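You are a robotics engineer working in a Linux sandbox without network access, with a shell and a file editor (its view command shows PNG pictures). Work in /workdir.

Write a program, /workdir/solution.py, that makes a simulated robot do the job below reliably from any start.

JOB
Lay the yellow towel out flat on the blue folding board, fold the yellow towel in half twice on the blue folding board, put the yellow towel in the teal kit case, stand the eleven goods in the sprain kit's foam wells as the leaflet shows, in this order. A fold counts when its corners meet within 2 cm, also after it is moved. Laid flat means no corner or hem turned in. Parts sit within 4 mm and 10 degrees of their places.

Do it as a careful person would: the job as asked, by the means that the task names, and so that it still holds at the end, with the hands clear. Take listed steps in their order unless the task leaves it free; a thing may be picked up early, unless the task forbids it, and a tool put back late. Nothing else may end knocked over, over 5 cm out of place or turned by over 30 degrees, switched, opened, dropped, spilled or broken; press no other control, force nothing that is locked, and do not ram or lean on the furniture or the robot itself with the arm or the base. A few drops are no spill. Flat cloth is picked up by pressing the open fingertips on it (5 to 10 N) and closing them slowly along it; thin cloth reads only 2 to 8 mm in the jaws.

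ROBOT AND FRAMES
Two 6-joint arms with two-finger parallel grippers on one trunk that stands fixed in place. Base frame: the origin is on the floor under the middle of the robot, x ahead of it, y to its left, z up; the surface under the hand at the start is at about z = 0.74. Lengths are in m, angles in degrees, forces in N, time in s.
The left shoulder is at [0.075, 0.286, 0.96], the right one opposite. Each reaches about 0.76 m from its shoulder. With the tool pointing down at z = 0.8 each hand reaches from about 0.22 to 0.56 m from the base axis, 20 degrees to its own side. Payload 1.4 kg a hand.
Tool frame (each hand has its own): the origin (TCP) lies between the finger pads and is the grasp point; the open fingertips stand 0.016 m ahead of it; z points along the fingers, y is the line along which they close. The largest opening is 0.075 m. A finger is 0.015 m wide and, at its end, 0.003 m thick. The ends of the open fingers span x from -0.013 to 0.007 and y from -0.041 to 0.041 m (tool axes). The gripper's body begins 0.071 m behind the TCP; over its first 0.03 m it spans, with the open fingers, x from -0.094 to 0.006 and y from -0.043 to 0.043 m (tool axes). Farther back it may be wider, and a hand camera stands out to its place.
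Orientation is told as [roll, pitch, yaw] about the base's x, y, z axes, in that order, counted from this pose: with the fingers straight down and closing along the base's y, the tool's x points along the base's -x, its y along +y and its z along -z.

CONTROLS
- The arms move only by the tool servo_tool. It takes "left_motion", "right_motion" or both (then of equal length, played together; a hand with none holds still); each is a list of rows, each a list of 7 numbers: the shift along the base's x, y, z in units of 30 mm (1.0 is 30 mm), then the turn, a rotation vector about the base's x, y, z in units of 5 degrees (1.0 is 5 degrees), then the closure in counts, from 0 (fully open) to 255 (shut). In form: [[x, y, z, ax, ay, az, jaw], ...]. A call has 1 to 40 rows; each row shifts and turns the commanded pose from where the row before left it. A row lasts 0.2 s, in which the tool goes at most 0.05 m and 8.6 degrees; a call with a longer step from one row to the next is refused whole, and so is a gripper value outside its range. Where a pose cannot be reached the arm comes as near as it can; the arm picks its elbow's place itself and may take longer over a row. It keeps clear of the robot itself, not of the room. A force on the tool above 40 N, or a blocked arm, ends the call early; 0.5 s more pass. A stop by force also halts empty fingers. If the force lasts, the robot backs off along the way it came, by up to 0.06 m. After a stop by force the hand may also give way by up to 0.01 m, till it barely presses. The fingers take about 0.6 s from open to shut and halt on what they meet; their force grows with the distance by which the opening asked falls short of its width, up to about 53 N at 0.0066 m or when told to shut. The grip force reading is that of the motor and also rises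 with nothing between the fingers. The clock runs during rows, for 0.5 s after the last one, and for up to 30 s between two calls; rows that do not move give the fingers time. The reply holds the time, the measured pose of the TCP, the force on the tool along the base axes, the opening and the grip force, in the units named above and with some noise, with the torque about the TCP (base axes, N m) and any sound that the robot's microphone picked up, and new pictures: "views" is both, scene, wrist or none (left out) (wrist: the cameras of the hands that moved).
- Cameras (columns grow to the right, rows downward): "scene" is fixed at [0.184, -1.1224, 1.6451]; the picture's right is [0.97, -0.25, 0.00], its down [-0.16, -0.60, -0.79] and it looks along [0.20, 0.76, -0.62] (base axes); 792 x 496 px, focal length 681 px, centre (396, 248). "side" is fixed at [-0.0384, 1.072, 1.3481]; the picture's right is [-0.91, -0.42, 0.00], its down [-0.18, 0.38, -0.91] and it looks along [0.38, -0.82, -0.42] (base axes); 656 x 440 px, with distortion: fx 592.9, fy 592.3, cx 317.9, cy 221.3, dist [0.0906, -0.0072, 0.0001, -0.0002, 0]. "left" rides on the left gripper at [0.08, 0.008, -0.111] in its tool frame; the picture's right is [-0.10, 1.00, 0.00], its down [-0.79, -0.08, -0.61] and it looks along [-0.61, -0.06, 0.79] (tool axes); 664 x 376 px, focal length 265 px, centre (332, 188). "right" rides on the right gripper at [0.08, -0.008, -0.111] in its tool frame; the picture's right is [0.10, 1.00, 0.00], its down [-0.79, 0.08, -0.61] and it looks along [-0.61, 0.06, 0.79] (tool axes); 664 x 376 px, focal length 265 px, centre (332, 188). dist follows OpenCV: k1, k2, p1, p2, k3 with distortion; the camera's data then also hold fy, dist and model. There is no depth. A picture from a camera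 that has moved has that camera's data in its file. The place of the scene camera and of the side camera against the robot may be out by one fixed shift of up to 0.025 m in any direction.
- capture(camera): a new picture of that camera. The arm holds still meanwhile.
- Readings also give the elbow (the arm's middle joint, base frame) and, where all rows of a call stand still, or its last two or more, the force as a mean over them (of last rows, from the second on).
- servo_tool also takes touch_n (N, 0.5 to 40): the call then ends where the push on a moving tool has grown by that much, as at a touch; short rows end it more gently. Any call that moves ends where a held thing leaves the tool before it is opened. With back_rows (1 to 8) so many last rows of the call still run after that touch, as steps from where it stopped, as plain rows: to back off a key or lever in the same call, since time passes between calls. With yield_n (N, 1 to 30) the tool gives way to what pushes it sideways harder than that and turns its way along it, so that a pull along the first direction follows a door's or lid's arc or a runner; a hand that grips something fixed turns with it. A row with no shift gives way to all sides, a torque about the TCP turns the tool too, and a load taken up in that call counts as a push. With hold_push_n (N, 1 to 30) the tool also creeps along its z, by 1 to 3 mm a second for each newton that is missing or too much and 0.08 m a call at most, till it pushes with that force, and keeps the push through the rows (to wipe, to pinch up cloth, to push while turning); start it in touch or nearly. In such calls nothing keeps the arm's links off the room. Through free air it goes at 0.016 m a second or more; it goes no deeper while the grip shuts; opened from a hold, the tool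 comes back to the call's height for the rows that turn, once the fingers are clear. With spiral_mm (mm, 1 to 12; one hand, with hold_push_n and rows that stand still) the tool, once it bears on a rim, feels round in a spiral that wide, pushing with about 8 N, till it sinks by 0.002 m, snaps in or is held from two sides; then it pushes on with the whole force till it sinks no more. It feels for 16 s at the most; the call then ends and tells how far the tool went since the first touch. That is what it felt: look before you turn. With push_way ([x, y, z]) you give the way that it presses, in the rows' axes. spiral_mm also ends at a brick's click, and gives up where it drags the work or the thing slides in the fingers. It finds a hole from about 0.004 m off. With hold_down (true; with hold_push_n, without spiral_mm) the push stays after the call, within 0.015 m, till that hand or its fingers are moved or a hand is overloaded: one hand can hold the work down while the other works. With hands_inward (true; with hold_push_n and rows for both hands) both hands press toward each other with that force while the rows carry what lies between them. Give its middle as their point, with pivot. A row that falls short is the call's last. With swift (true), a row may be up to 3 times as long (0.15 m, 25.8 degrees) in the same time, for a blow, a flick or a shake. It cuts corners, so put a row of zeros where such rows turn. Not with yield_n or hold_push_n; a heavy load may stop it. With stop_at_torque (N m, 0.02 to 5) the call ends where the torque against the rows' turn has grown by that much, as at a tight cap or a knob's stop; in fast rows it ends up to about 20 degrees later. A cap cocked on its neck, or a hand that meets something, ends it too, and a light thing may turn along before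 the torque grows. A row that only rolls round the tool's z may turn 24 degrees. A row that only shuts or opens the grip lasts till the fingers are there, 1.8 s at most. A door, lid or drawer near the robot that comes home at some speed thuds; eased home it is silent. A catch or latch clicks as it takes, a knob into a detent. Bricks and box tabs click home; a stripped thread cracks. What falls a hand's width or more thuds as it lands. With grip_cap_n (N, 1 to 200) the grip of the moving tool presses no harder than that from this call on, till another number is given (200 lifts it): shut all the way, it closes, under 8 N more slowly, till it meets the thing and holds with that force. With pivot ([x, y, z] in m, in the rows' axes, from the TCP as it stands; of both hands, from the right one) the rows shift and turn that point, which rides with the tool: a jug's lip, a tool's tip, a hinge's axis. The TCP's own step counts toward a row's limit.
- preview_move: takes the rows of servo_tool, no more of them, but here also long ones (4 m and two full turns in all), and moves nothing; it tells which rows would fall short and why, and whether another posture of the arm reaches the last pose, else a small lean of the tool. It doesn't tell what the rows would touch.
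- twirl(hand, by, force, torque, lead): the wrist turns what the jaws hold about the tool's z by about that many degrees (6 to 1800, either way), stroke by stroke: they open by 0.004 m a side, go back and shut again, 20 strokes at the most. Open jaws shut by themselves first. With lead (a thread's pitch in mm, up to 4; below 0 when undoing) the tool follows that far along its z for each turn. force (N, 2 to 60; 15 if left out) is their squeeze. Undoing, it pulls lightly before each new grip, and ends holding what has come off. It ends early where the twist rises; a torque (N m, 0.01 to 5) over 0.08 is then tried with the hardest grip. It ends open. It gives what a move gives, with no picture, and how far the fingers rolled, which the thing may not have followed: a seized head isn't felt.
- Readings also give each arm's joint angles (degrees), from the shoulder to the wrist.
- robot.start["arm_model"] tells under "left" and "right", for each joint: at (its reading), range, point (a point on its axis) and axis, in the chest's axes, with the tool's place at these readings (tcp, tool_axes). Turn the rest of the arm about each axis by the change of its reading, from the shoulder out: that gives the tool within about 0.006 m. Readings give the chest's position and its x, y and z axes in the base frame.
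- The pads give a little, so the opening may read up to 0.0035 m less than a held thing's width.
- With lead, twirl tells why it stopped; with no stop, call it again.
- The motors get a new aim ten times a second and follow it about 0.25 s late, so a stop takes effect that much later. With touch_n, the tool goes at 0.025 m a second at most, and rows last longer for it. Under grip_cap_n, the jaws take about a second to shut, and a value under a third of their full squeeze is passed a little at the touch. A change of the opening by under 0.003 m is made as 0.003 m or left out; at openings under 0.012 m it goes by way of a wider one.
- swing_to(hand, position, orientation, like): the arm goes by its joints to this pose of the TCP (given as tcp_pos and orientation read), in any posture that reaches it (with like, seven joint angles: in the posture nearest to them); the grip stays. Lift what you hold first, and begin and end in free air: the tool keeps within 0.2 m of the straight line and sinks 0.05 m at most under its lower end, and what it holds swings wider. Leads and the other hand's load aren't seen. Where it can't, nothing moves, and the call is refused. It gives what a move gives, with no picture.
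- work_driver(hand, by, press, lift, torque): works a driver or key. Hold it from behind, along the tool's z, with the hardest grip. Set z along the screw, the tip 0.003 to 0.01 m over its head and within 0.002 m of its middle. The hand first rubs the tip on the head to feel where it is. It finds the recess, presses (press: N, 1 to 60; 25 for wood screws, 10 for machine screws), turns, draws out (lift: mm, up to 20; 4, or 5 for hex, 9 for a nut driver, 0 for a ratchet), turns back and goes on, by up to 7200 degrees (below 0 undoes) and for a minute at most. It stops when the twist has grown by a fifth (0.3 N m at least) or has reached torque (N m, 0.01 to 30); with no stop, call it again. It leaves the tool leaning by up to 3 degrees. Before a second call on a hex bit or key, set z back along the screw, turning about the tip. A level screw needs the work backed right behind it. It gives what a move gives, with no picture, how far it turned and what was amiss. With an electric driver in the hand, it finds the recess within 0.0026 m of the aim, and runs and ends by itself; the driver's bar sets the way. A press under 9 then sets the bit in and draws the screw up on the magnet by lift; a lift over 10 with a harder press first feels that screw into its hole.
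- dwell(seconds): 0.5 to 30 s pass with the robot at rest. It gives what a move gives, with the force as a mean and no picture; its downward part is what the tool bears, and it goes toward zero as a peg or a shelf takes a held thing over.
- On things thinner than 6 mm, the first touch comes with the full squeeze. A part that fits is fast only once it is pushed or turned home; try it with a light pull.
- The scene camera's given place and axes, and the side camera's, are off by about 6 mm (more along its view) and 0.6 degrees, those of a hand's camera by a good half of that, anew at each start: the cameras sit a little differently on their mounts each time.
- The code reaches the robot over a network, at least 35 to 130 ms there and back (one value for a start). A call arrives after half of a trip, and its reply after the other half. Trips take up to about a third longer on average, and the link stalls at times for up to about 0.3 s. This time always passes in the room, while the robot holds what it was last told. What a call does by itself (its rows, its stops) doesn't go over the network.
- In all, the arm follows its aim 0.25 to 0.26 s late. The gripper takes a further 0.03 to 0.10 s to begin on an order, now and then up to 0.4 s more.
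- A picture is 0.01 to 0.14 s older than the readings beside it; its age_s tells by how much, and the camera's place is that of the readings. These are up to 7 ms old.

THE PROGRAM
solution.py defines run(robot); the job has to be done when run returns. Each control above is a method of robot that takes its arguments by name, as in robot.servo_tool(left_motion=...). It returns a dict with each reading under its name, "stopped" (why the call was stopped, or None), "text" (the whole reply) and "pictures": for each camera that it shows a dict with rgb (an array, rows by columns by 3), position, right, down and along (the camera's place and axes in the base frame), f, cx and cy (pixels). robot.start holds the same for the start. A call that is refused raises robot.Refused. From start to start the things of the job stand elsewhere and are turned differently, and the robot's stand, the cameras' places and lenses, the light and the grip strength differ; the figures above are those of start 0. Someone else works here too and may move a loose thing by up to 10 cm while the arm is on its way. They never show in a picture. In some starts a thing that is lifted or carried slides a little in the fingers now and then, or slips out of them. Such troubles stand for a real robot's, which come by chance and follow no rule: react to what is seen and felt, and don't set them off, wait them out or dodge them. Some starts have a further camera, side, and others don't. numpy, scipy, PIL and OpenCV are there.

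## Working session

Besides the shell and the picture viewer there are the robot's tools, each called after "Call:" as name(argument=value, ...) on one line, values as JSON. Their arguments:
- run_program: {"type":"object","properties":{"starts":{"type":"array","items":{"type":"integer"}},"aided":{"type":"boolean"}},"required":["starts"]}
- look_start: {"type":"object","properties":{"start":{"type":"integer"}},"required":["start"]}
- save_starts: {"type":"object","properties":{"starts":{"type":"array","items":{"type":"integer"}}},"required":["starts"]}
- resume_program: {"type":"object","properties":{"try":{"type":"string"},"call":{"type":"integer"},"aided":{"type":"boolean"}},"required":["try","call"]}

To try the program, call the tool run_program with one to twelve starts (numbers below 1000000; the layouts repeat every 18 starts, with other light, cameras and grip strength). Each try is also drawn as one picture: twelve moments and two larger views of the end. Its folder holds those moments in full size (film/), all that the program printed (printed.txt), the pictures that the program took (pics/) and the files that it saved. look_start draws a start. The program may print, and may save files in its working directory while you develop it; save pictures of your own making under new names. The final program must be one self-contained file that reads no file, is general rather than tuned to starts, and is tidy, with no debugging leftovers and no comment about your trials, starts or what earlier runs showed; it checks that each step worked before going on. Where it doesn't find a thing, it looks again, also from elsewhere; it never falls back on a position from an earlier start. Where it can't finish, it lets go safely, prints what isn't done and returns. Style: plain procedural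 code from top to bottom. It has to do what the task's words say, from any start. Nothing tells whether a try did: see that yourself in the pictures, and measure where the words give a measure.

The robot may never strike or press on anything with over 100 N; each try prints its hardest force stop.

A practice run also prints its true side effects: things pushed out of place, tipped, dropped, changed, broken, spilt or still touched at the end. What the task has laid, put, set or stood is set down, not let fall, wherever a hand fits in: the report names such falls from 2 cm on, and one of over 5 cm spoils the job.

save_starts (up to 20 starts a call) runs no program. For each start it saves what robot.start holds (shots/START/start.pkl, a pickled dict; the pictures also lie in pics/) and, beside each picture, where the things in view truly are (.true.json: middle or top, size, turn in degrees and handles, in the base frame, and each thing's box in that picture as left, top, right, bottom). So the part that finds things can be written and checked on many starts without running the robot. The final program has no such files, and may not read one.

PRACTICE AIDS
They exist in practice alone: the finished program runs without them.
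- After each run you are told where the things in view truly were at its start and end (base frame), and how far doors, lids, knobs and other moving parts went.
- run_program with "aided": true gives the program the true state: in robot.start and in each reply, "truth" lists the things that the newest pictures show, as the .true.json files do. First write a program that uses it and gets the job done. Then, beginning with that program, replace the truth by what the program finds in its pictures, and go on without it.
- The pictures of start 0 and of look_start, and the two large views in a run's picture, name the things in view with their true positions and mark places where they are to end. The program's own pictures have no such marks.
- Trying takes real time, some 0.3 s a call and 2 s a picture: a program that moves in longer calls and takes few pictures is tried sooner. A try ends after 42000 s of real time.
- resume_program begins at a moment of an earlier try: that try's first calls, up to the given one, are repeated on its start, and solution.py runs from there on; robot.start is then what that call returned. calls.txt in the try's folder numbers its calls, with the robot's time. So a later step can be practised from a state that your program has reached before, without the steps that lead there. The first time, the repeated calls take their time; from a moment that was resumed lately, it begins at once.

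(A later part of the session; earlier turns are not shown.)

```bash
cd /workdir; cat src/g_goods.py | sed -n 230,441p; cat solution.py harness.py lib.py
```

```text
    for good in S.goods:
        if good.well is not None:
            vars(good).update(vars(well_place(good.well)))
    return view


def look_from_above(points, tried, lowest=0.92):
    pose = viewpoint("right", points, lowest, tried)
    tried.append(pose[0])
    cross_over(pose, OPEN)
    return look_at_goods()


def missing_kinds():
    known = [good.kind for good in S.goods]
    return [kind for kind in GOODS if known.count(kind) < [each for each, _ in WELLS].count(kind)]


def find_goods():
    """Look over the table from one place after another, beginning where one went missing, till all are known."""
    spots, tried, rounds = [], [], 0
    while missing_kinds():
        if not len(spots):
            if rounds == 3:
                raise Stuck("not to be found: " + ", ".join(missing_kinds()))
            spots = level_grid((0.48, -0.3 + 0.1 * rounds), (0.3, 0.26 + 0.16 * rounds), 0.04).reshape(-1, 2)
            spots, rounds = at_height(spots, TABLE_Z + 0.03), rounds + 1
        middle = spots[norm(spots[:, :2] - S.search).argmin()]
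        view = look_from_above(spots[norm(spots - middle) < 0.17], tried)
        see_goods(view, missing_kinds() if S.handled or rounds > 1 else ())
        seen = in_sight(view, project(view, spots)) & (norm(spots - view.pose[0]) < 0.45)
        spots = spots[~seen & (norm(spots - middle) > 0.05)]


def headroom(good):
    """How far the hand has to rise from its hold for the fingertips to clear a good."""
    return placed(outline_points(good.kind), (good.foot, good.axes))[:, 2].max() + 0.014


def take(plan):
    """Grip a good after a close look at it."""
    good, width = plan.good, float(width_of(plan.good.kind, plan.take))
    S.handled, S.search = True, good.foot[:2]
    for _ in range(2):
        pose = pose_at(good, plan.take)
        rise = headroom(good) - (pose[0] + pose[1] @ FINGERTIPS)[2]
        cross_over(shifted(pose, rise * UP), width + 2 * FINGER_GAP)
        see_goods(look_at_goods())
        if not any(each is good for each in S.goods):
            raise Missed("a good is not where it was")
        if norm(pose_at(good, plan.take)[0] + rise * UP - tool_pose("right")[0]) < 0.012:
            break
    if not np.isfinite(hold_costs(good, good, (plan.take[0][None], plan.take[1][None]), FINGER_GAP - 0.002)).all():
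        raise Missed("there is no room for the fingers")
    pose = pose_at(good, plan.take)
    pursue(paths_through({"right": [shifted(pose, (rise - 0.006) * UP)]}, 0.01))
    settle({"right": shifted(pose, (rise - 0.006) * UP)}, 0.003)
    if glide({"right": [pose]}, 0.01) and norm(tool_pose("right")[0] - pose[0]) < 0.008:
        work_jaws({"right": [0, 0]}, grip_cap_n=14 if good.kind == "box" else 18, free=False)
    if not -0.0055 < opening("right") - width < 0.004:
        work_jaws({"right": [width + 2 * FINGER_GAP] * 3}, free=False)
        pursue(paths_through({"right": [shifted(tool_pose("right"), rise * UP)]}, 0.012))
        S.missed.append(pose)
        forget(good)
        raise Missed("the fingers did not close on the good")
    off, across = good.axes.T @ (tool_pose("right")[0] - pose[0]), plan.take[1][:, 1]
    off = plan.leave[1] @ plan.take[1].T @ (off - across * (off @ across))
    good.hold, good.doubt, S.held = (plan.leave[0] + off, plan.leave[1]), 2.5 if stands(good) else 6, good
    check_hold()


def look_in_hand():
    """See how the held good really sits between the fingers."""
    view, good = look_at_goods(), S.held
    tcp, axes = tool_pose("right")
    across, up = axes[:, 1], good.axes[:, 2]
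    for doubt, turn in np.array([(good.doubt, 0.14), (11, 0.3)]) * (0.6 if good.kind == "roll" else 1):
        shifts = [0.0015 * doubt * up, 0.0011 * doubt * np.cross(across, up), 0.002 * across]
        seen = fit_good(good, [view], shifts, [turn * across], tcp + axes @ PAD)
        if seen.match > 0.42 and seen.shown > 0.25:
            good.hold, good.doubt = (seen.axes.T @ (tcp - seen.foot), seen.axes.T @ axes), 1
            break
    check_hold()
    return view


def release():
    """Press the held good home, open the fingers as far as there is room, and lift them off."""
    good, width = S.held, float(width_of(S.held.kind, S.held.hold))
    bear_down(["right"], 2)
    check_hold()
    gap = np.clip(goods_gap(placed(finger_points(width), tool_pose("right")), good) - 0.003, 0.0028, FINGER_GAP)
    work_jaws({"right": [width + 2 * gap] * 3}, free=False)
    S.held = None
    pursue(paths_through({"right": [shifted(tool_pose("right"), (headroom(good) - tip_of("right")[2]) * UP)]}, 0.01))


def set_down():
    """Stand the held good on a free spot, or lay it there with its top toward the robot if the hold allows no more."""
    good = S.held
    spots, costs = free_spots(good)
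    turns = rot_z(HEADINGS) @ np.array([np.eye(3), good.axes])[:, None, None]
    feet = spots[:, None] - (outline_points(good.kind) @ turns[..., 2, :, None]).min(-2) * UP
    costs = costs[:, None] + hold_costs(good, SimpleNamespace(foot=feet, axes=turns), good.hold, FINGER_GAP)
    costs = np.minimum(costs, 99) + 20 * (1 - turns[..., 2, 2]) + 4 * turns[..., 0, 2]
    askew, spot, heading = np.unravel_index(costs.argmin(), costs.shape)
    place = SimpleNamespace(foot=feet[askew, spot, heading], axes=turns[askew, 0, heading])
    cross_over(shifted(pose_at(place, good.hold), 0.016 * UP), 0)
    look_in_hand()
    glide({"right": [shifted(pose_at(place, good.hold), -0.002 * UP)]}, 0.005, free=False)
    release()
    lying, S.search = posture_of(good), middle_of(good)[:2]
    place = resting(good.kind, S.search, heading_of(good.axes[:, 2 if lying else 0]), lying)
    vars(good).update(vars(place), shifted=not lying)
    see_goods(look_at_goods())


def shows_case(view):
    """Whether a picture has the case, or the goods in it, where they are thought to be."""
    looks = [agreement(good, view) for good in S.goods if good.well is not None]
    return view.case_seen or any(shown > 0.3 and match > 0.35 for shown, match in looks)


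def has_entered(good, index):
    """Whether the whole foot of the held good is down in a well."""
    rim = placed(outline_points(good.kind), (good.foot, good.axes))[:16]
    return rim[:, 2].max() < FOAM_Z - 0.004 and norm((good.foot - well_place(index).foot)[:2]) < 0.006


def seat(index):
    """Lower the held good into a well, trying other ways of leaning it until it is seen to be in."""
    good, failures = S.held, 0
    for _ in range(6):
        ways, costs = entry_costs(good, index, (good.hold[0][None], good.hold[1][None]))
        choice = (costs[:, 0] + failures).argmin()
        if not np.isfinite(costs[choice, 0]):
            break
        cross_over(pose_at(entry(index, ways[choice])[0], good.hold), 0)
        if not shows_case(look_in_hand()):
            cross_over((at_height(tool_pose("right")[0], 0.94), tool_pose("right")[1]), 0)
            find_case("right")
            continue
        stops = [pose_at(place, good.hold) for place in entry(index, ways[choice])]
        if norm(stops[0][0] - tool_pose("right")[0]) > 0.015:
            continue
        glide({"right": stops[1:2]}, 0.006)
        settle({"right": stops[1]}, 0.002)
        glide({"right": stops[2:]}, 0.005, free=False)
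        look_in_hand()
        if has_entered(good, index):
            home = shifted(tool_pose("right"), min(FLOOR_Z - good.foot[2], 0) * UP)
            glide({"right": [home if stands(good) else pose_at(well_place(index), good.hold)]}, 0.005, free=False)
            release()
            vars(good).update(vars(well_place(index)), well=index)
            return S.filled.add(index)
        failures = failures + 0.7 * (np.arange(len(ways)) == choice)
        pursue(paths_through({"right": [shifted(tool_pose("right"), 0.016 * UP)]}, 0.006), free=False)
    raise Missed("a good does not go into its well")


def sits_well(good, views):
    """Whether pictures show a good upright and down in its well."""
    seen = fit_good(good, views, np.eye(3) * 0.002, np.eye(3)[:2] * 0.1, good.foot + 0.01 * UP)
    off, sight = 2 * (middle_of(seen) - middle_of(good)) + good.foot - seen.foot, unit(good.foot - views[-1].pose[0])
    leeway = 1.3 if len(views) > 1 else 1
    return (seen.shown > 0.3 and seen.match > 0.36 / leeway and abs(seen.foot[2] - FLOOR_Z) < 0.0042 * leeway
            and seen.axes[2, 2] > np.cos((12 if good.kind == "roll" else 8) * DEG * leeway)
            and norm(off - sight * (off @ sight)) < 0.0048 * leeway)


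def check_seated(good, view):
    """Make sure that a good sits in its well, looking from elsewhere if in doubt; if not, it counts as loose again."""
    views, tried = [view], []
    for _ in range(3):
        if sits_well(good, views):
            return
        tried += list(tool_pose("right")[0] + np.vstack([np.eye(3), -np.eye(3)]) * 0.04)
        views.append(look_from_above(at_height(patch(good.foot, 0.06), FOAM_Z + 0.02), tried, 0.88))
    if not sits_well(good, views[1:]):
        seen = fit_good(good, views, np.eye(3) * 0.007, np.eye(3)[:2] * 0.3)
        S.filled.remove(good.well)
        vars(good).update(vars(seen), well=None, shifted=False, distance=0.0)
        if seen.match < 0.4:
            S.search = good.foot[:2]
            forget(good)


def stand_goods():
    """Fill the wells in the leaflet's order, and look at them all once more at the end."""
    S.search, S.handled, S.missed, S.looked_from = np.array([0.4, -0.3]), False, [], []
    park("left")
    find_case("right")
    for _ in range(4 * len(WELLS)):
        try:
            if S.held:
                set_down()
            find_goods()
            if len(S.filled) < len(WELLS):
                plan = plan_for(min(set(range(len(WELLS))) - S.filled))
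                take(plan)
                if plan.index is not None:
                    seat(plan.index)
                    check_seated(plan.good, look_at_goods())
            else:
                view = look_from_above(at_height(from_frame(S.x[CASE], patch((0.1, 0), (0.06, 0.11))), FOAM_Z), [])
                for good in [good for good in S.goods if good.well is not None]:
                    check_seated(good, view)
                if len(S.filled) == len(WELLS):
                    return
        except Missed:
            continue
    raise Stuck("the goods do not come to stand in their wells")
import sys,os;sys.path.insert(0,'/workdir')
for f in ('lib','devlib','towdev','gooddev'): exec(open('/workdir/%s.py'%f).read())
def run(robot):
    robot=Rec(robot);set_up(robot);begin_calibration(robot.start['pictures'])
    try:
        k={0:'bandage',1:'jar',5:'can',8:'roll',11:'box',12:'vial'}.get(start_no()%18)
        if k: knock(k)
        stand_goods();P('DONE')
    except Exception: P(traceback.format_exc()[-500:])
    cross_over(rest_pose('right'),S.jaw['right'])
import pickle,time,json
class Rec:
    """dev only: logs calls"""
    def __init__(s,robot):
        s.r=robot;s.start=robot.start;s.Refused=robot.Refused;s.n=0;s.f=open('log.pkl','wb');pickle.dump(('start',{},robot.start),s.f);s.t0=time.time();s.truth=robot.start.get('truth')
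    def __getattr__(s,name):
        def call(**kw):
            r=getattr(s.r,name)(**kw);s.n+=1
            q=dict(r);q['real']=time.time()-s.t0
            if r.get('truth'): s.truth=r['truth']
            pickle.dump((name,kw,q),s.f);s.f.flush()
            if r.get('stopped'): print('   call',s.n,'stopped:',r['stopped'])
            return r
        return call
def readlog(path):
    out=[]
    with open(path,'rb') as f:
        while True:
            try: out.append(pickle.load(f))
            except EOFError: return out
import glob
SRC=''.join(open(f).read() for f in sorted(glob.glob('/workdir/src/[a-y]_*.py')))
open('/workdir/tmp/all.py','w').write(SRC)
exec(compile(SRC,'/workdir/tmp/all.py','exec'))
import os,sys
if '/runs/' not in os.getcwd() and os.path.exists('/workdir/tmp/a.png'): os.remove('/workdir/tmp/a.png')
```

```bash
cd /workdir; for s in 2 3 6 10 13; do echo "=== $s"; cat runs/021_start$s/dev.txt | grep -v snapshot | tr '\n' ' ' | sed 's/\[\(L[0-9]\|tail\|apex\|bay\)/\n[\1/g' | cut -c1-170 | uniq | head -24; done
```

```text
=== 2
 
[L1 m1 c5 t9 r0 sp0.34/0.35 v11] close l 3.4 t7 held l 3.4 d[ 44 103]  
[tail m2 c18 t43 r6 sp0.48/0.45 v11] close r 3.7 t50 MISSED the arm was stopped stopped in row 6 (right hand): the arm was blocked; the commanded pose [] [0.0028, 0.0037]
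[L1 m3 c33 t76 r10 sp0.46/0.46 v111] close l 3.1 t7 held l 2.8 d[72 76]  
[tail m4 c44 t106 r15 sp0.22/0.4 v1] MISSED the cloth is out of reach  [] [0.0019, 0.075]  
[L1 m5 c51 t121 r16 sp0.39/0.4 v11] close l 7.1 t7 held l 6.8 d[ 47 155]  
[tail m6 c62 t155 r23 sp0.21/0.46 v1] MISSED the cloth is out of reach  [] [0.0062, 0.075]  
[L1 m7 c69 t170 r24 sp0.51/0.52 v11] close l 3.7 t7 held l 3.7 d[105 109]  
[tail m8 c80 t203 r29 sp0.28/0.52 v1] close r 0.0 t47 close r 2.2 t47 MISSED the arm was stopped stopped in row 7 (right hand): the arm was blocked; the commanded pose []
[L1 m9 c96 t241 r34 sp0.52/0.52 v11] close l 4.0 t7 held l 3.7 d[34 58]  
[tail m10 c112 t278 r41 sp0.41/0.37 v111] MISSED the towel hangs too short  [] [0.0037, 0.0747]  
[L1 m11 c119 t293 r42 sp0.37/0.37 v11] close l 4.0 t7 held l 4.0 d[ 22 107]  
[tail m12 c141 t339 r53 sp0.39/0.35 v111111] MISSED the towel hangs too short  [] [0.0034, 0.0747]  
[L1 m13 c148 t354 r54 sp0.37/0.37 v11] close l 7.1 t7 held l 7.1 d[17 72]  
[tail m14 c161 t389 r62 sp0.36/0.45 v11] close r 4.7 t47 held r 4.3 d[ 47 119]  
[apex m15 c172 t419 r68 sp0.40/0.49 v1] close l 4.0 t9 held l 3.7 d[ 13 115] Traceback (most recent call last):   File "solution.py", line 7, in run     pack_towel();P('D
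=== 3
 
[L1 m1 c5 t10 r0 sp0.42/0.43 v10] close l 7.0 t7 held l 6.8 d[61 68]  
[tail m2 c24 t52 r11 sp0.49/0.44 v11111] close r 5.2 t50 held r 3.1 d[27 44] MISSED the arm was stopped  ["out of reach, approached as far as the arm can: row 4 (row 4: t
[L1 m3 c42 t100 r20 sp0.42/0.42 v101] close l 7.8 t7 held l 3.1 d[37 85]  
[tail m4 c53 t131 r25 sp0.47/0.45 v1] close r 4.4 t37 held r 4.4 d[ 20 140]  
[apex m5 c65 t161 r29 sp0.44/0.59 v1] close l 3.9 t9 held l 3.9 d[ 11 231]  
[L1 m6 c83 t202 r35 sp0.86/0.85 v11] close r 3.9 t18 l 6.5 t9 held r 3.6 d[ 24 224] l 2.6 d[ 22 233]  
[L1 m7 c103 t257 r41 sp1.00/0.99 v101] close l 2.1 t10 held l 2.1 d[ 56 198]  
[tail m8 c116 t288 r46 sp0.61/0.6 v11] close r 6.0 t28 held r 2.6 d[  8 200] MISSED the arm was stopped  ["out of reach, approached as far as the arm can: row 1 (row 1: t
[L1 m9 c134 t339 r55 sp0.56/0.58 v011] close l 4.2 t4 held l 2.9 d[ 23 241]  
[tail m10 c148 t375 r62 sp0.59/0.58 v11] MISSED the cloth is out of reach  [] [0.0026, 0.0749]  
[L1 m11 c155 t390 r63 sp0.57/0.59 v11] close l 2.3 t7 held l 2.3 d[ 69 156]  
[tail m12 c166 t417 r68 sp0.49/0.47 v1] close r 8.6 t37 held r 8.3 d[ 12 117] MISSED the arm was stopped  ["out of reach, approached as far as the arm can: row 40 (row 40
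=== 6
 
[L1 m1 c4 t6 r0 sp0.39/0.37 v11] close l 7.1 t7 held l 6.7 d[41 85]  
[tail m2 c25 t47 r10 sp0.54/0.5 v111111] close r 3.6 t50 held r 3.4 d[ 9 91]  
[apex m3 c36 t73 r15 sp0.42/0.49 v1] close l 3.8 t6 held l 3.6 d[ 14 140]  
[L1 m4 c54 t116 r21 sp0.78/0.79 v11] close l 5.3 t27 held l 5.0 d[ 18 212]  
[tail m5 c75 t161 r28 sp0.50/0.47 v111110] close r 2.9 t20 held r 2.9 d[28 95]  
[apex m6 c88 t190 r33 sp0.44/0.49 v1] close l 5.0 t9 held l 4.8 d[ 12 184]  
[L1 m7 c112 t244 r40 sp0.82/0.82 v111111] close l 3.4 t17 held l 3.4 d[ 58 187]  
[tail m8 c133 t283 r46 sp0.55/0.52 v111111] close r 4.2 t33 held r 3.8 d[ 17 144]  
[apex m9 c145 t311 r54 sp0.42/0.5 v1] close l 5.3 t6 held l 4.8 d[15 64]  
[L1 m10 c163 t367 r64 sp0.97/0.97 v111] close l 3.6 t7 held l 3.6 d[ 62 201]  
[tail m11 c174 t397 r69 sp0.42/0.73 v1] close r 3.8 t30 held r 3.8 d[28 87]  
[apex m12 c188 t436 r76 sp0.67/0.65 v11] close l 7.1 t6 held l 4.4 d[ 3 94] Traceback (most recent call last):   File "solution.py", line 7, in run     pack_towel();P('DO
=== 10
 
[L1 m1 c5 t10 r0 sp0.39/0.4 v11] close l 6.4 t7 held l 4.8 d[62 75]  
[tail m2 c16 t41 r8 sp0.06/0.3 v1] MISSED the towel hangs too short  [] [0.0042, 0.075]  
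[L1 m3 c23 t56 r9 sp0.30/0.31 v11] close l 8.3 t7 held l 8.2 d[25 59]  
[tail m4 c34 t88 r15 sp0.03/0.25 v1] MISSED the towel hangs too short  [] [0.0072, 0.075]  
[L1 m5 c41 t101 r16 sp0.36/0.36 v11] close l 8.5 t7 held l 8.3 d[45 65]  
[tail m6 c52 t133 r22 sp0.03/0.32 v1] MISSED the towel hangs too short  [] [0.0077, 0.075]  
[L1 m7 c57 t143 r23 sp0.37/0.38 v1] close l 3.6 t7 held l 3.6 d[44 63]  
[tail m8 c72 t176 r29 sp0.32/0.3 v111] MISSED the towel hangs too short  [] [0.0034, 0.075]  
[L1 m9 c79 t190 r30 sp0.30/0.31 v11] close l 4.7 t7 held l 4.6 d[10 76]  
[tail m10 c92 t220 r35 sp0.49/0.43 v11] close r 3.0 t45 held r 3.0 d[28 94]  
[apex m11 c105 t249 r41 sp0.37/0.49 v1] close l 2.6 t6 held l 2.6 d[22 68]  
[L1 m12 c121 t298 r49 sp0.72/0.74 v11] close l 3.8 t7 held l 3.8 d[55 75]  
[tail m13 c142 t337 r58 sp0.62/0.6 v111111] close r 3.8 t40 held r 3.7 d[ 18 150]  
[apex m14 c155 t368 r65 sp0.54/0.54 v11] close l 4.6 t23 held l 4.0 d[ 18 130] Traceback (most recent call last):   File "solution.py", line 7, in run     pack_towel();P(
=== 13
 
[L1 m1 c5 t9 r0 sp0.36/0.37 v11] close l 6.1 t7 held l 3.8 d[41 90]  
[tail m2 c18 t49 r8 sp0.60/0.58 v11] close r 5.4 t37 held r 5.4 d[ 22 111]  
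[apex m3 c29 t88 r15 sp0.36/0.45 v1] close l 3.5 t9 held l 3.5 d[10 78]  
[L1 m4 c45 t131 r21 sp1.00/1.0 v11] close r 5.4 t9 l 5.4 t8 held r 5.4 d[ 25 242] l 2.6 d[ 10 254] flip 1 [('r', array([295.,  51.]), array([33., 20.]), array([584.,  53.
[L2 m5 c66 t182 r28 sp0.51/0.52 v11] [ 18 278] [[594, 78, 18], [585, 62, 3], [561, 333, 3], [558, 339, 19]] [0.152 0.288] close l 8.6 t25 held l 8.0 d[44 55] flip 2 [('l'
[L4 m6 c86 t231 r34 sp0.24/0.27 v11] [12 21] [[553, 325, 16], [546, 314, 22], [567, 311, 3], [563, 318, 18]] [0.152 0.143] close l 14.1 t13 held l 13.4 d[27 32]  
[bay m7 c105 t271 r41 sp0.22/0.25 v1] [13 28] [[428, -17, 8], [425, -25, 21], [446, -38, 1], [440, -21, 5]] [0.145 0.143] DONE  
[L1 m8 c113 t286 r42 sp0.24/0.25 v111] MISSED the towel is out of reach  [] [0.0749, 0.0749]  
[L1 m9 c115 t290 r42 sp0.25/0.25 v1] MISSED the towel is out of reach  [] [0.0749, 0.0749]  
[L1 m10 c117 t292 r42 sp0.25/0.25 v1] MISSED the towel is out of reach  [] [0.0749, 0.0749]  
[L1 m11 c119 t294 r42 sp0.25/0.25 v1] MISSED the towel is out of reach  [] [0.0749, 0.0749]  
[L1 m12 c121 t296 r42 sp0.26/0.25 v1] MISSED the towel is out of reach  [] [0.0749, 0.0749]  
[L1 m13 c123 t297 r42 sp0.26/0.25 v1] MISSED the towel is out of reach  [] [0.0749, 0.0749]  
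[L1 m14 c125 t299 r42 sp0.26/0.25 v1] MISSED the towel is out of reach  [] [0.0749, 0.0749]  
[L1 m15 c127 t301 r42 sp0.25/0.25 v1] MISSED the towel is out of reach  [] [0.0749, 0.0749]  
[L1 m16 c129 t302 r43 sp0.25/0.25 v1] MISSED the towel is out of reach  [] [0.0749, 0.0749]  
[L1 m17 c131 t304 r43 sp0.26/0.25 v1] MISSED the towel is out of reach  [] [0.0749, 0.0749]  
[L1 m18 c133 t306 r43 sp0.26/0.25 v1] MISSED the towel is out of reach  [] [0.0749, 0.0749]  
[L1 m19 c135 t307 r43 sp0.26/0.25 v1] MISSED the towel is out of reach  [] [0.0749, 0.0749]  
[L1 m20 c137 t309 r43 sp0.25/0.25 v1] MISSED the towel is out of reach  [] [0.0749, 0.0749]  
[L1 m21 c139 t310 r43 sp0.26/0.25 v1] MISSED the towel is out of reach  [] [0.0749, 0.0749]  
[L1 m22 c141 t312 r43 sp0.26/0.25 v1] MISSED the towel is out of reach  [] [0.0749, 0.0749]  
[L1 m23 c143 t314 r43 sp0.26/0.25 v1] MISSED the towel is out of reach  [] [0.0749, 0.0749]  
```

```bash
cd /workdir; cat maps.py offline.py tmp/dry.py; cat fake.py | head -80
```

```text
import sys,glob,cv2,numpy as np,os
run=sys.argv[1];sc=float(sys.argv[2]);cols=int(sys.argv[3]);ims=[]
if os.path.exists('tmp/a.png'): os.remove('tmp/a.png')
for s in sys.argv[4:]:
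    s,_,sel=s.partition(':')
    for f in sorted(glob.glob(f'runs/{run}_start{s}/m*.png' if run!='-' else f'runs/{s}_start*/m*.png'))[slice(*[int(x) if x else None for x in sel.split(':')]) if sel else slice(None)]:
        ims.append(cv2.resize(cv2.resize(cv2.imread(f),(308,308)),None,fx=sc,fy=sc,interpolation=cv2.INTER_AREA))
ims+=[ims[0]*0]*(-len(ims)%cols)
cv2.imwrite('tmp/a.png',np.vstack([np.hstack(ims[i:i+cols]) for i in range(0,len(ims),cols)]))
import sys;sys.path.insert(0,'/workdir')
exec(open('/workdir/lib.py').read())
from harness import *
import fake,glob
np.set_printoptions(precision=3,suppress=True,linewidth=220)
def first(run,s):
    with open(f'/workdir/runs/{run}_start{s}/log.pkl','rb') as f: return pickle.load(f)[2]
def boot(run,s):
    rb=SimpleNamespace(start=first(run,s));set_up(rb);begin_calibration(rb.start['pictures'])
def revive(d):
    v=SimpleNamespace(**d);v.rgb=v.rgb.astype(np.float32);v.hidden=v.hidden.astype(np.float32);v.shade=(cv2.GaussianBlur(v.rgb,(0,0),.7)+2)/v.gain.astype(np.float32);paint(v);return v
def load(run,s,m):
    d=pickle.load(open(f'/workdir/runs/{run}_start{s}/s%02d.pkl'%m,'rb'));S.x=d['x'];S.size=d['size']
    for h in HANDS: S.q[h]=joints_for(h,rest_pose(h))
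    d['views']=[revive(v) for v in d['views']];d['extra']=[revive(v) for v in d['extra']];d['shape']=towel_shape(d['views'],d['layers']);return SimpleNamespace(**d)
import sys,os,numpy as np,cv2,time;sys.path.insert(0,'/workdir')
import fake
for s in map(int,sys.argv[1:]):
    os.makedirs(f'/workdir/tmp/runs/000_start{s}',exist_ok=True);os.chdir(f'/workdir/tmp/runs/000_start{s}')
    M={'__name__':'m'};exec(compile(open('/workdir/solution.py').read(),'solution.py','exec'),M);S=M['S'];G={'n':0};A=np.array;M['TOWEL_TIME']=700
    def look(cam):
        if cam=='scene': return
        if 'poly' not in G: G['poly']=S.x[:2]+.09*M['direction'](np.arange(7)*.9)
        v=M['SimpleNamespace'](camera=cam,f=S.lens[cam][0],centre=S.lens[cam][1],located=1,case_seen=1);tcp,ax=M['tool_pose'](cam);pl,tu=M['camera_mount'](cam,S.x);v.pose=(tcp+ax@pl,ax@tu)
        v.hidden=M['hand_outline'](cam,M['opening'](cam));uv=np.stack(np.meshgrid(np.arange(664)+.5,np.arange(376)+.5),-1);xy=M['on_level'](v,uv,.748)[...,:2]
        p=G['poly'];v.yellow=(M['cross'](np.roll(p,-1,0)-p,xy[...,None,:]-p)>0).all(-1);v.blue=v.teal=v.pale=~v.yellow;v.rgb=np.stack([v.yellow*200.]*3,-1);v.shade=v.rgb+1;return v
    M['look']=look;lay=M['lay_out']
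    def lay_out(ends,hd,way,length,*a,**k):
        r=lay(ends,hd,way,length,*a,**k)
        if len(ends)==1: e=ends['left'];G['poly']=e+A([[0,0],[-.06,-.29],[0,-.35],[.06,-.29]])
        elif way>1: r_,l=ends['right'],ends['left'];G['poly']=A([r_,r_+[.17,.17],l])
        else:
            G['n']+=1;r_=ends['right'];w,d=(.27,.3) if s%2 else (.3,.27);G['poly']=r_+[.031,-.017]+A([[-d,0],[0,0],[0,w],[-d,w]])
            if G['n']==1: p=G['poly'];G['poly']=A([p[0],p[1]-[.05,0],p[1]+[0,.05],p[2],p[3]])
        return r
    M['lay_out']=lay_out
    def wrapf(name,f):
        old=M[name]
        def new(sh):
            fake.THICK[0]=.014;r=old(sh);G['poly']=f(G['poly'].copy());return r
        M[name]=new
    def f1(p): p[[0,3]]=(p[[0,3]]+p[[1,2]])/2;return p
    def f2(p): p[[0,1]]=(p[[0,1]]+p[[3,2]])/2;return p
    def f3(p): return p-p.mean(0)+M['from_frame'](S.x[M['CASE']],M['BAY_MIDDLE'])
    wrapf('first_fold',f1);wrapf('second_fold',f2);wrapf('put_in_case',f3)
    M['true_towel']=lambda:{'own_corners':np.zeros((4,3)).tolist(),'lies_open':0}
    t0=time.time();M['run'](fake.Fake(s));t=open('dev.txt').read();print(s,round(S.reply['clock']),round(time.time()-t0),' '.join(l.split()[0] if l.startswith('[') else l[:90] if not l.startswith('close') else ''.join(l.split()[3::3]) for l in t.split('\n') if l.startswith(('[','MISSED','DONE','close'))),t[-500:] if 'Error' in t else '')
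"""dev: kinematic stand-in for the robot to catch code errors; pictures are the start's"""
import sys;sys.path.insert(0,'/workdir')
import pickle,numpy as np
from scipy.spatial.transform import Rotation as Ro
THICK=[.003]
class Fake:
    Refused=RuntimeError
    def __init__(s,n): s.start=pickle.load(open(f'/workdir/shots/{n}/start.pkl','rb'));s.r=dict(s.start);s.r['stopped']=None
    def servo_tool(s,**kw):
        r=dict(s.r);r['pictures']={};r['text']=''
        for h in('left','right'):
            for row in kw.get(h+'_motion',[]):
                r[h+'_tcp_pos']=list(np.array(r[h+'_tcp_pos'])+np.array(row[:3])*.03)
                r[h+'_orientation']=list((Ro.from_rotvec(np.array(row[3:6])*5,degrees=True)*Ro.from_euler('xyz',r[h+'_orientation'],degrees=True)).as_euler('xyz',degrees=True))
                r[h+'_gripper_width']=max(THICK[0],.075*(1-row[6]/255))
        for h in('left','right'):
            if h+'_motion' in kw and 'hold_push_n' in kw: r[h+'_tcp_pos'][2]+=.02
        r['clock']+=.5+.2*len(kw.get('left_motion') or kw['right_motion']);s.r=r;return r
    def capture(s,camera): return {'pictures':{camera:s.start['pictures'][camera]},'stopped':None}
```

```bash
cd /workdir; python maps.py 021 0.75 7 6 10:8:14 3:3:8 && echo ok
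```

```text
ok
```

View /workdir/tmp/a.png

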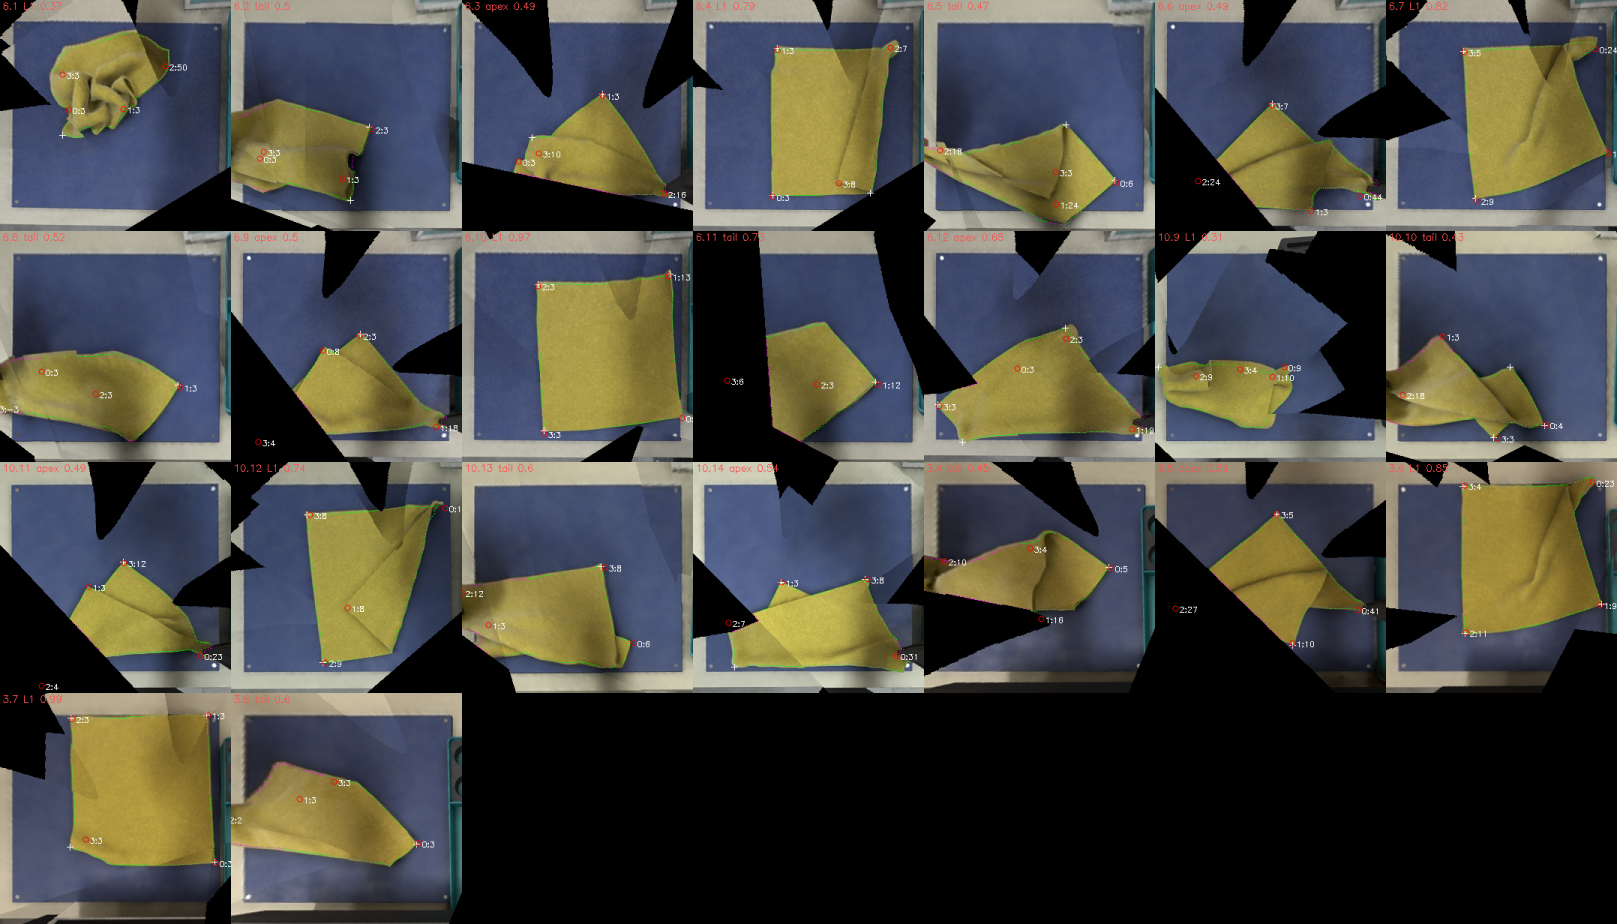

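```bash
cd /workdir; for s in 7 11 12 13 14 15 16 17; do echo "=== $s"; grep -A0 -E "^flip|^end|^\[L2|^\[L4|^\[bay" runs/021_start$s/dev.txt | sed 's/array//g; s/\. *\([],]\)/\1/g; s/  */ /g' | cut -c1-230 | head -7; done
```

```text
=== 7
=== 11
flip 1 [('r', ([241, 129]), ([32, 9]), ([531, 120])), ('l', ([245, 400]), ([ 25, -18]), ([533, 392]))]
end [('r', ([491, 138, 758]), ([523, 118])), ('l', ([496, 378, 759]), ([521, 395]))] [[488, 128, 12], [523, 116, 3], [522, 392, 3], [495, 393, 15]]
--
[L2 m6 c97 t244 r34 sp0.50/0.5 v11] [ 7 277] [[517, 122, 23], [521, 116, 3], [523, 392, 3], [524, 393, 24]] [0.279 0.148]
--
flip 2 [('l', ([517, 119]), ([-55, 56]), ([527, 398]))]
end [('l', ([479, 328, 767]), ([536, 381]))] [[537, 309, 32], [533, 303, 26], [536, 379, 3], [537, 380, 21]]
=== 12
flip 1 [('r', ([259, 67]), ([30, 13]), ([534, 71])), ('l', ([255, 365]), ([ 29, -15]), ([531, 358]))]
end [('r', ([491, 86, 763]), ([521, 63])), ('l', ([495, 350, 760]), ([522, 362]))] [[499, 363, 13], [488, 76, 18], [519, 61, 5], [529, 359, 3]]
--
[L2 m6 c88 t236 r37 sp0.51/0.52 v11] [ 8 302] [[528, 363, 17], [521, 69, 17], [519, 61, 3], [530, 359, 3]] [0.301 0.139]
--
flip 2 [('l', ([520, 65]), ([-58, 56]), ([526, 365]))]
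end [('l', ([469, 296, 769]), ([530, 350]))] [[530, 350, 15], [522, 265, 40], [520, 262, 27], [531, 345, 3]]
=== 13
flip 1 [('r', ([295, 51]), ([33, 20]), ([584, 53])), ('l', ([295, 328]), ([ 24, -17]), ([580, 327]))]
end [('r', ([539, 87, 760]), ([573, 63])), ('l', ([539, 319, 762]), ([561, 333]))] [[534, 66, 13], [579, 58, 3], [567, 332, 3], [541, 329, 15]]
--
[L2 m5 c66 t182 r28 sp0.51/0.52 v11] [ 18 278] [[594, 78, 18], [585, 62, 3], [561, 333, 3], [558, 339, 19]] [0.152 0.288]
--
flip 2 [('l', ([597, 81]), ([-68, 38]), ([555, 343]))]
end [('l', ([507, 272, 769]), ([559, 331]))] [[563, 267, 30], [543, 248, 28], [563, 322, 3], [559, 328, 19]]
=== 14
flip 1 [('r', ([278, 118]), ([31, 11]), ([551, 118])), ('l', ([281, 412]), ([ 26, -19]), ([556, 412]))]
end [('r', ([509, 144, 761]), ([541, 126])), ('l', ([518, 395, 759]), ([543, 410]))] [[507, 133, 14], [518, 411, 13], [540, 410, 13], [541, 118, 12]]
--
[L2 m7 c107 t265 r37 sp0.51/0.52 v11] [ 13 298] [[548, 125, 19], [541, 413, 20], [541, 411, 8], [539, 115, 6]] [0.141 0.303]
--
flip 2 [('l', ([549, 121]), ([-60, 49]), ([543, 414]))]
end [('l', ([490, 350, 768]), ([549, 401]))] [[548, 336, 36], [544, 400, 17], [543, 398, 6], [532, 328, 26]]
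=== 15
flip 1 [('r', ([253, 116]), ([31, 10]), ([529, 120])), ('l', ([260, 411]), ([ 24, -23]), ([529, 414]))]
end [('r', ([484, 133, 760]), ([514, 117])), ('l', ([497, 391, 760]), ([521, 409]))] [[510, 111, 3], [522, 406, 3], [496, 408, 25], [486, 120, 12]]
--
[L2 m6 c97 t231 r32 sp0.50/0.51 v11] [ 10 295] [[517, 113, 3], [525, 405, 3], [519, 408, 21], [522, 122, 21]] [0.141 0.302]
--
flip 2 [('l', ([526, 122]), ([-59, 47]), ([522, 414]))]
end [('l', ([467, 350, 767]), ([525, 400]))] [[507, 318, 25], [532, 392, 3], [529, 395, 16], [515, 322, 36]]
=== 16
flip 1 [('r', ([272, 68]), ([31, 17]), ([566, 64])), ('l', ([272, 343]), ([ 26, -20]), ([571, 338]))]
end [('r', ([519, 94, 759]), ([550, 72])), ('l', ([529, 322, 762]), ([553, 336]))] [[540, 58, 11], [505, 78, 33], [526, 339, 30], [550, 335, 7]]
--
[L2 m6 c90 t221 r31 sp0.49/0.51 v111] [ 14 276] [[543, 60, 9], [549, 73, 16], [553, 336, 10], [552, 334, 4]] [0.279 0.149]
--
flip 2 [('l', ([544, 63]), ([-57, 53]), ([552, 338]))]
end [('l', ([494, 275, 770]), ([555, 325]))] [[544, 243, 29], [553, 253, 37], [559, 325, 9], [558, 322, 4]]
=== 17
flip 1 [('r', ([299, 148]), ([30, 18]), ([582, 164])), ('l', ([274, 420]), ([ 28, -17]), ([563, 428]))]
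end [('r', ([537, 221, 761]), ([570, 200])), ('l', ([522, 426, 761]), ([548, 439]))] [[553, 435, 3], [522, 439, 33], [533, 208, 10], [577, 161, 7]]
--
[L2 m7 c104 t232 r34 sp0.50/0.51 v11] [ 55 286] [[555, 436, 3], [549, 448, 12], [593, 215, 13], [574, 163, 7]] [0.157 0.293]
--
flip 2 [('l', ([568, 167]), ([-60, 48]), ([549, 455]))]
end [('l', ([496, 384, 767]), ([551, 441]))] [[564, 424, 3], [557, 437, 10], [572, 414, 25], [548, 349, 28]]
```

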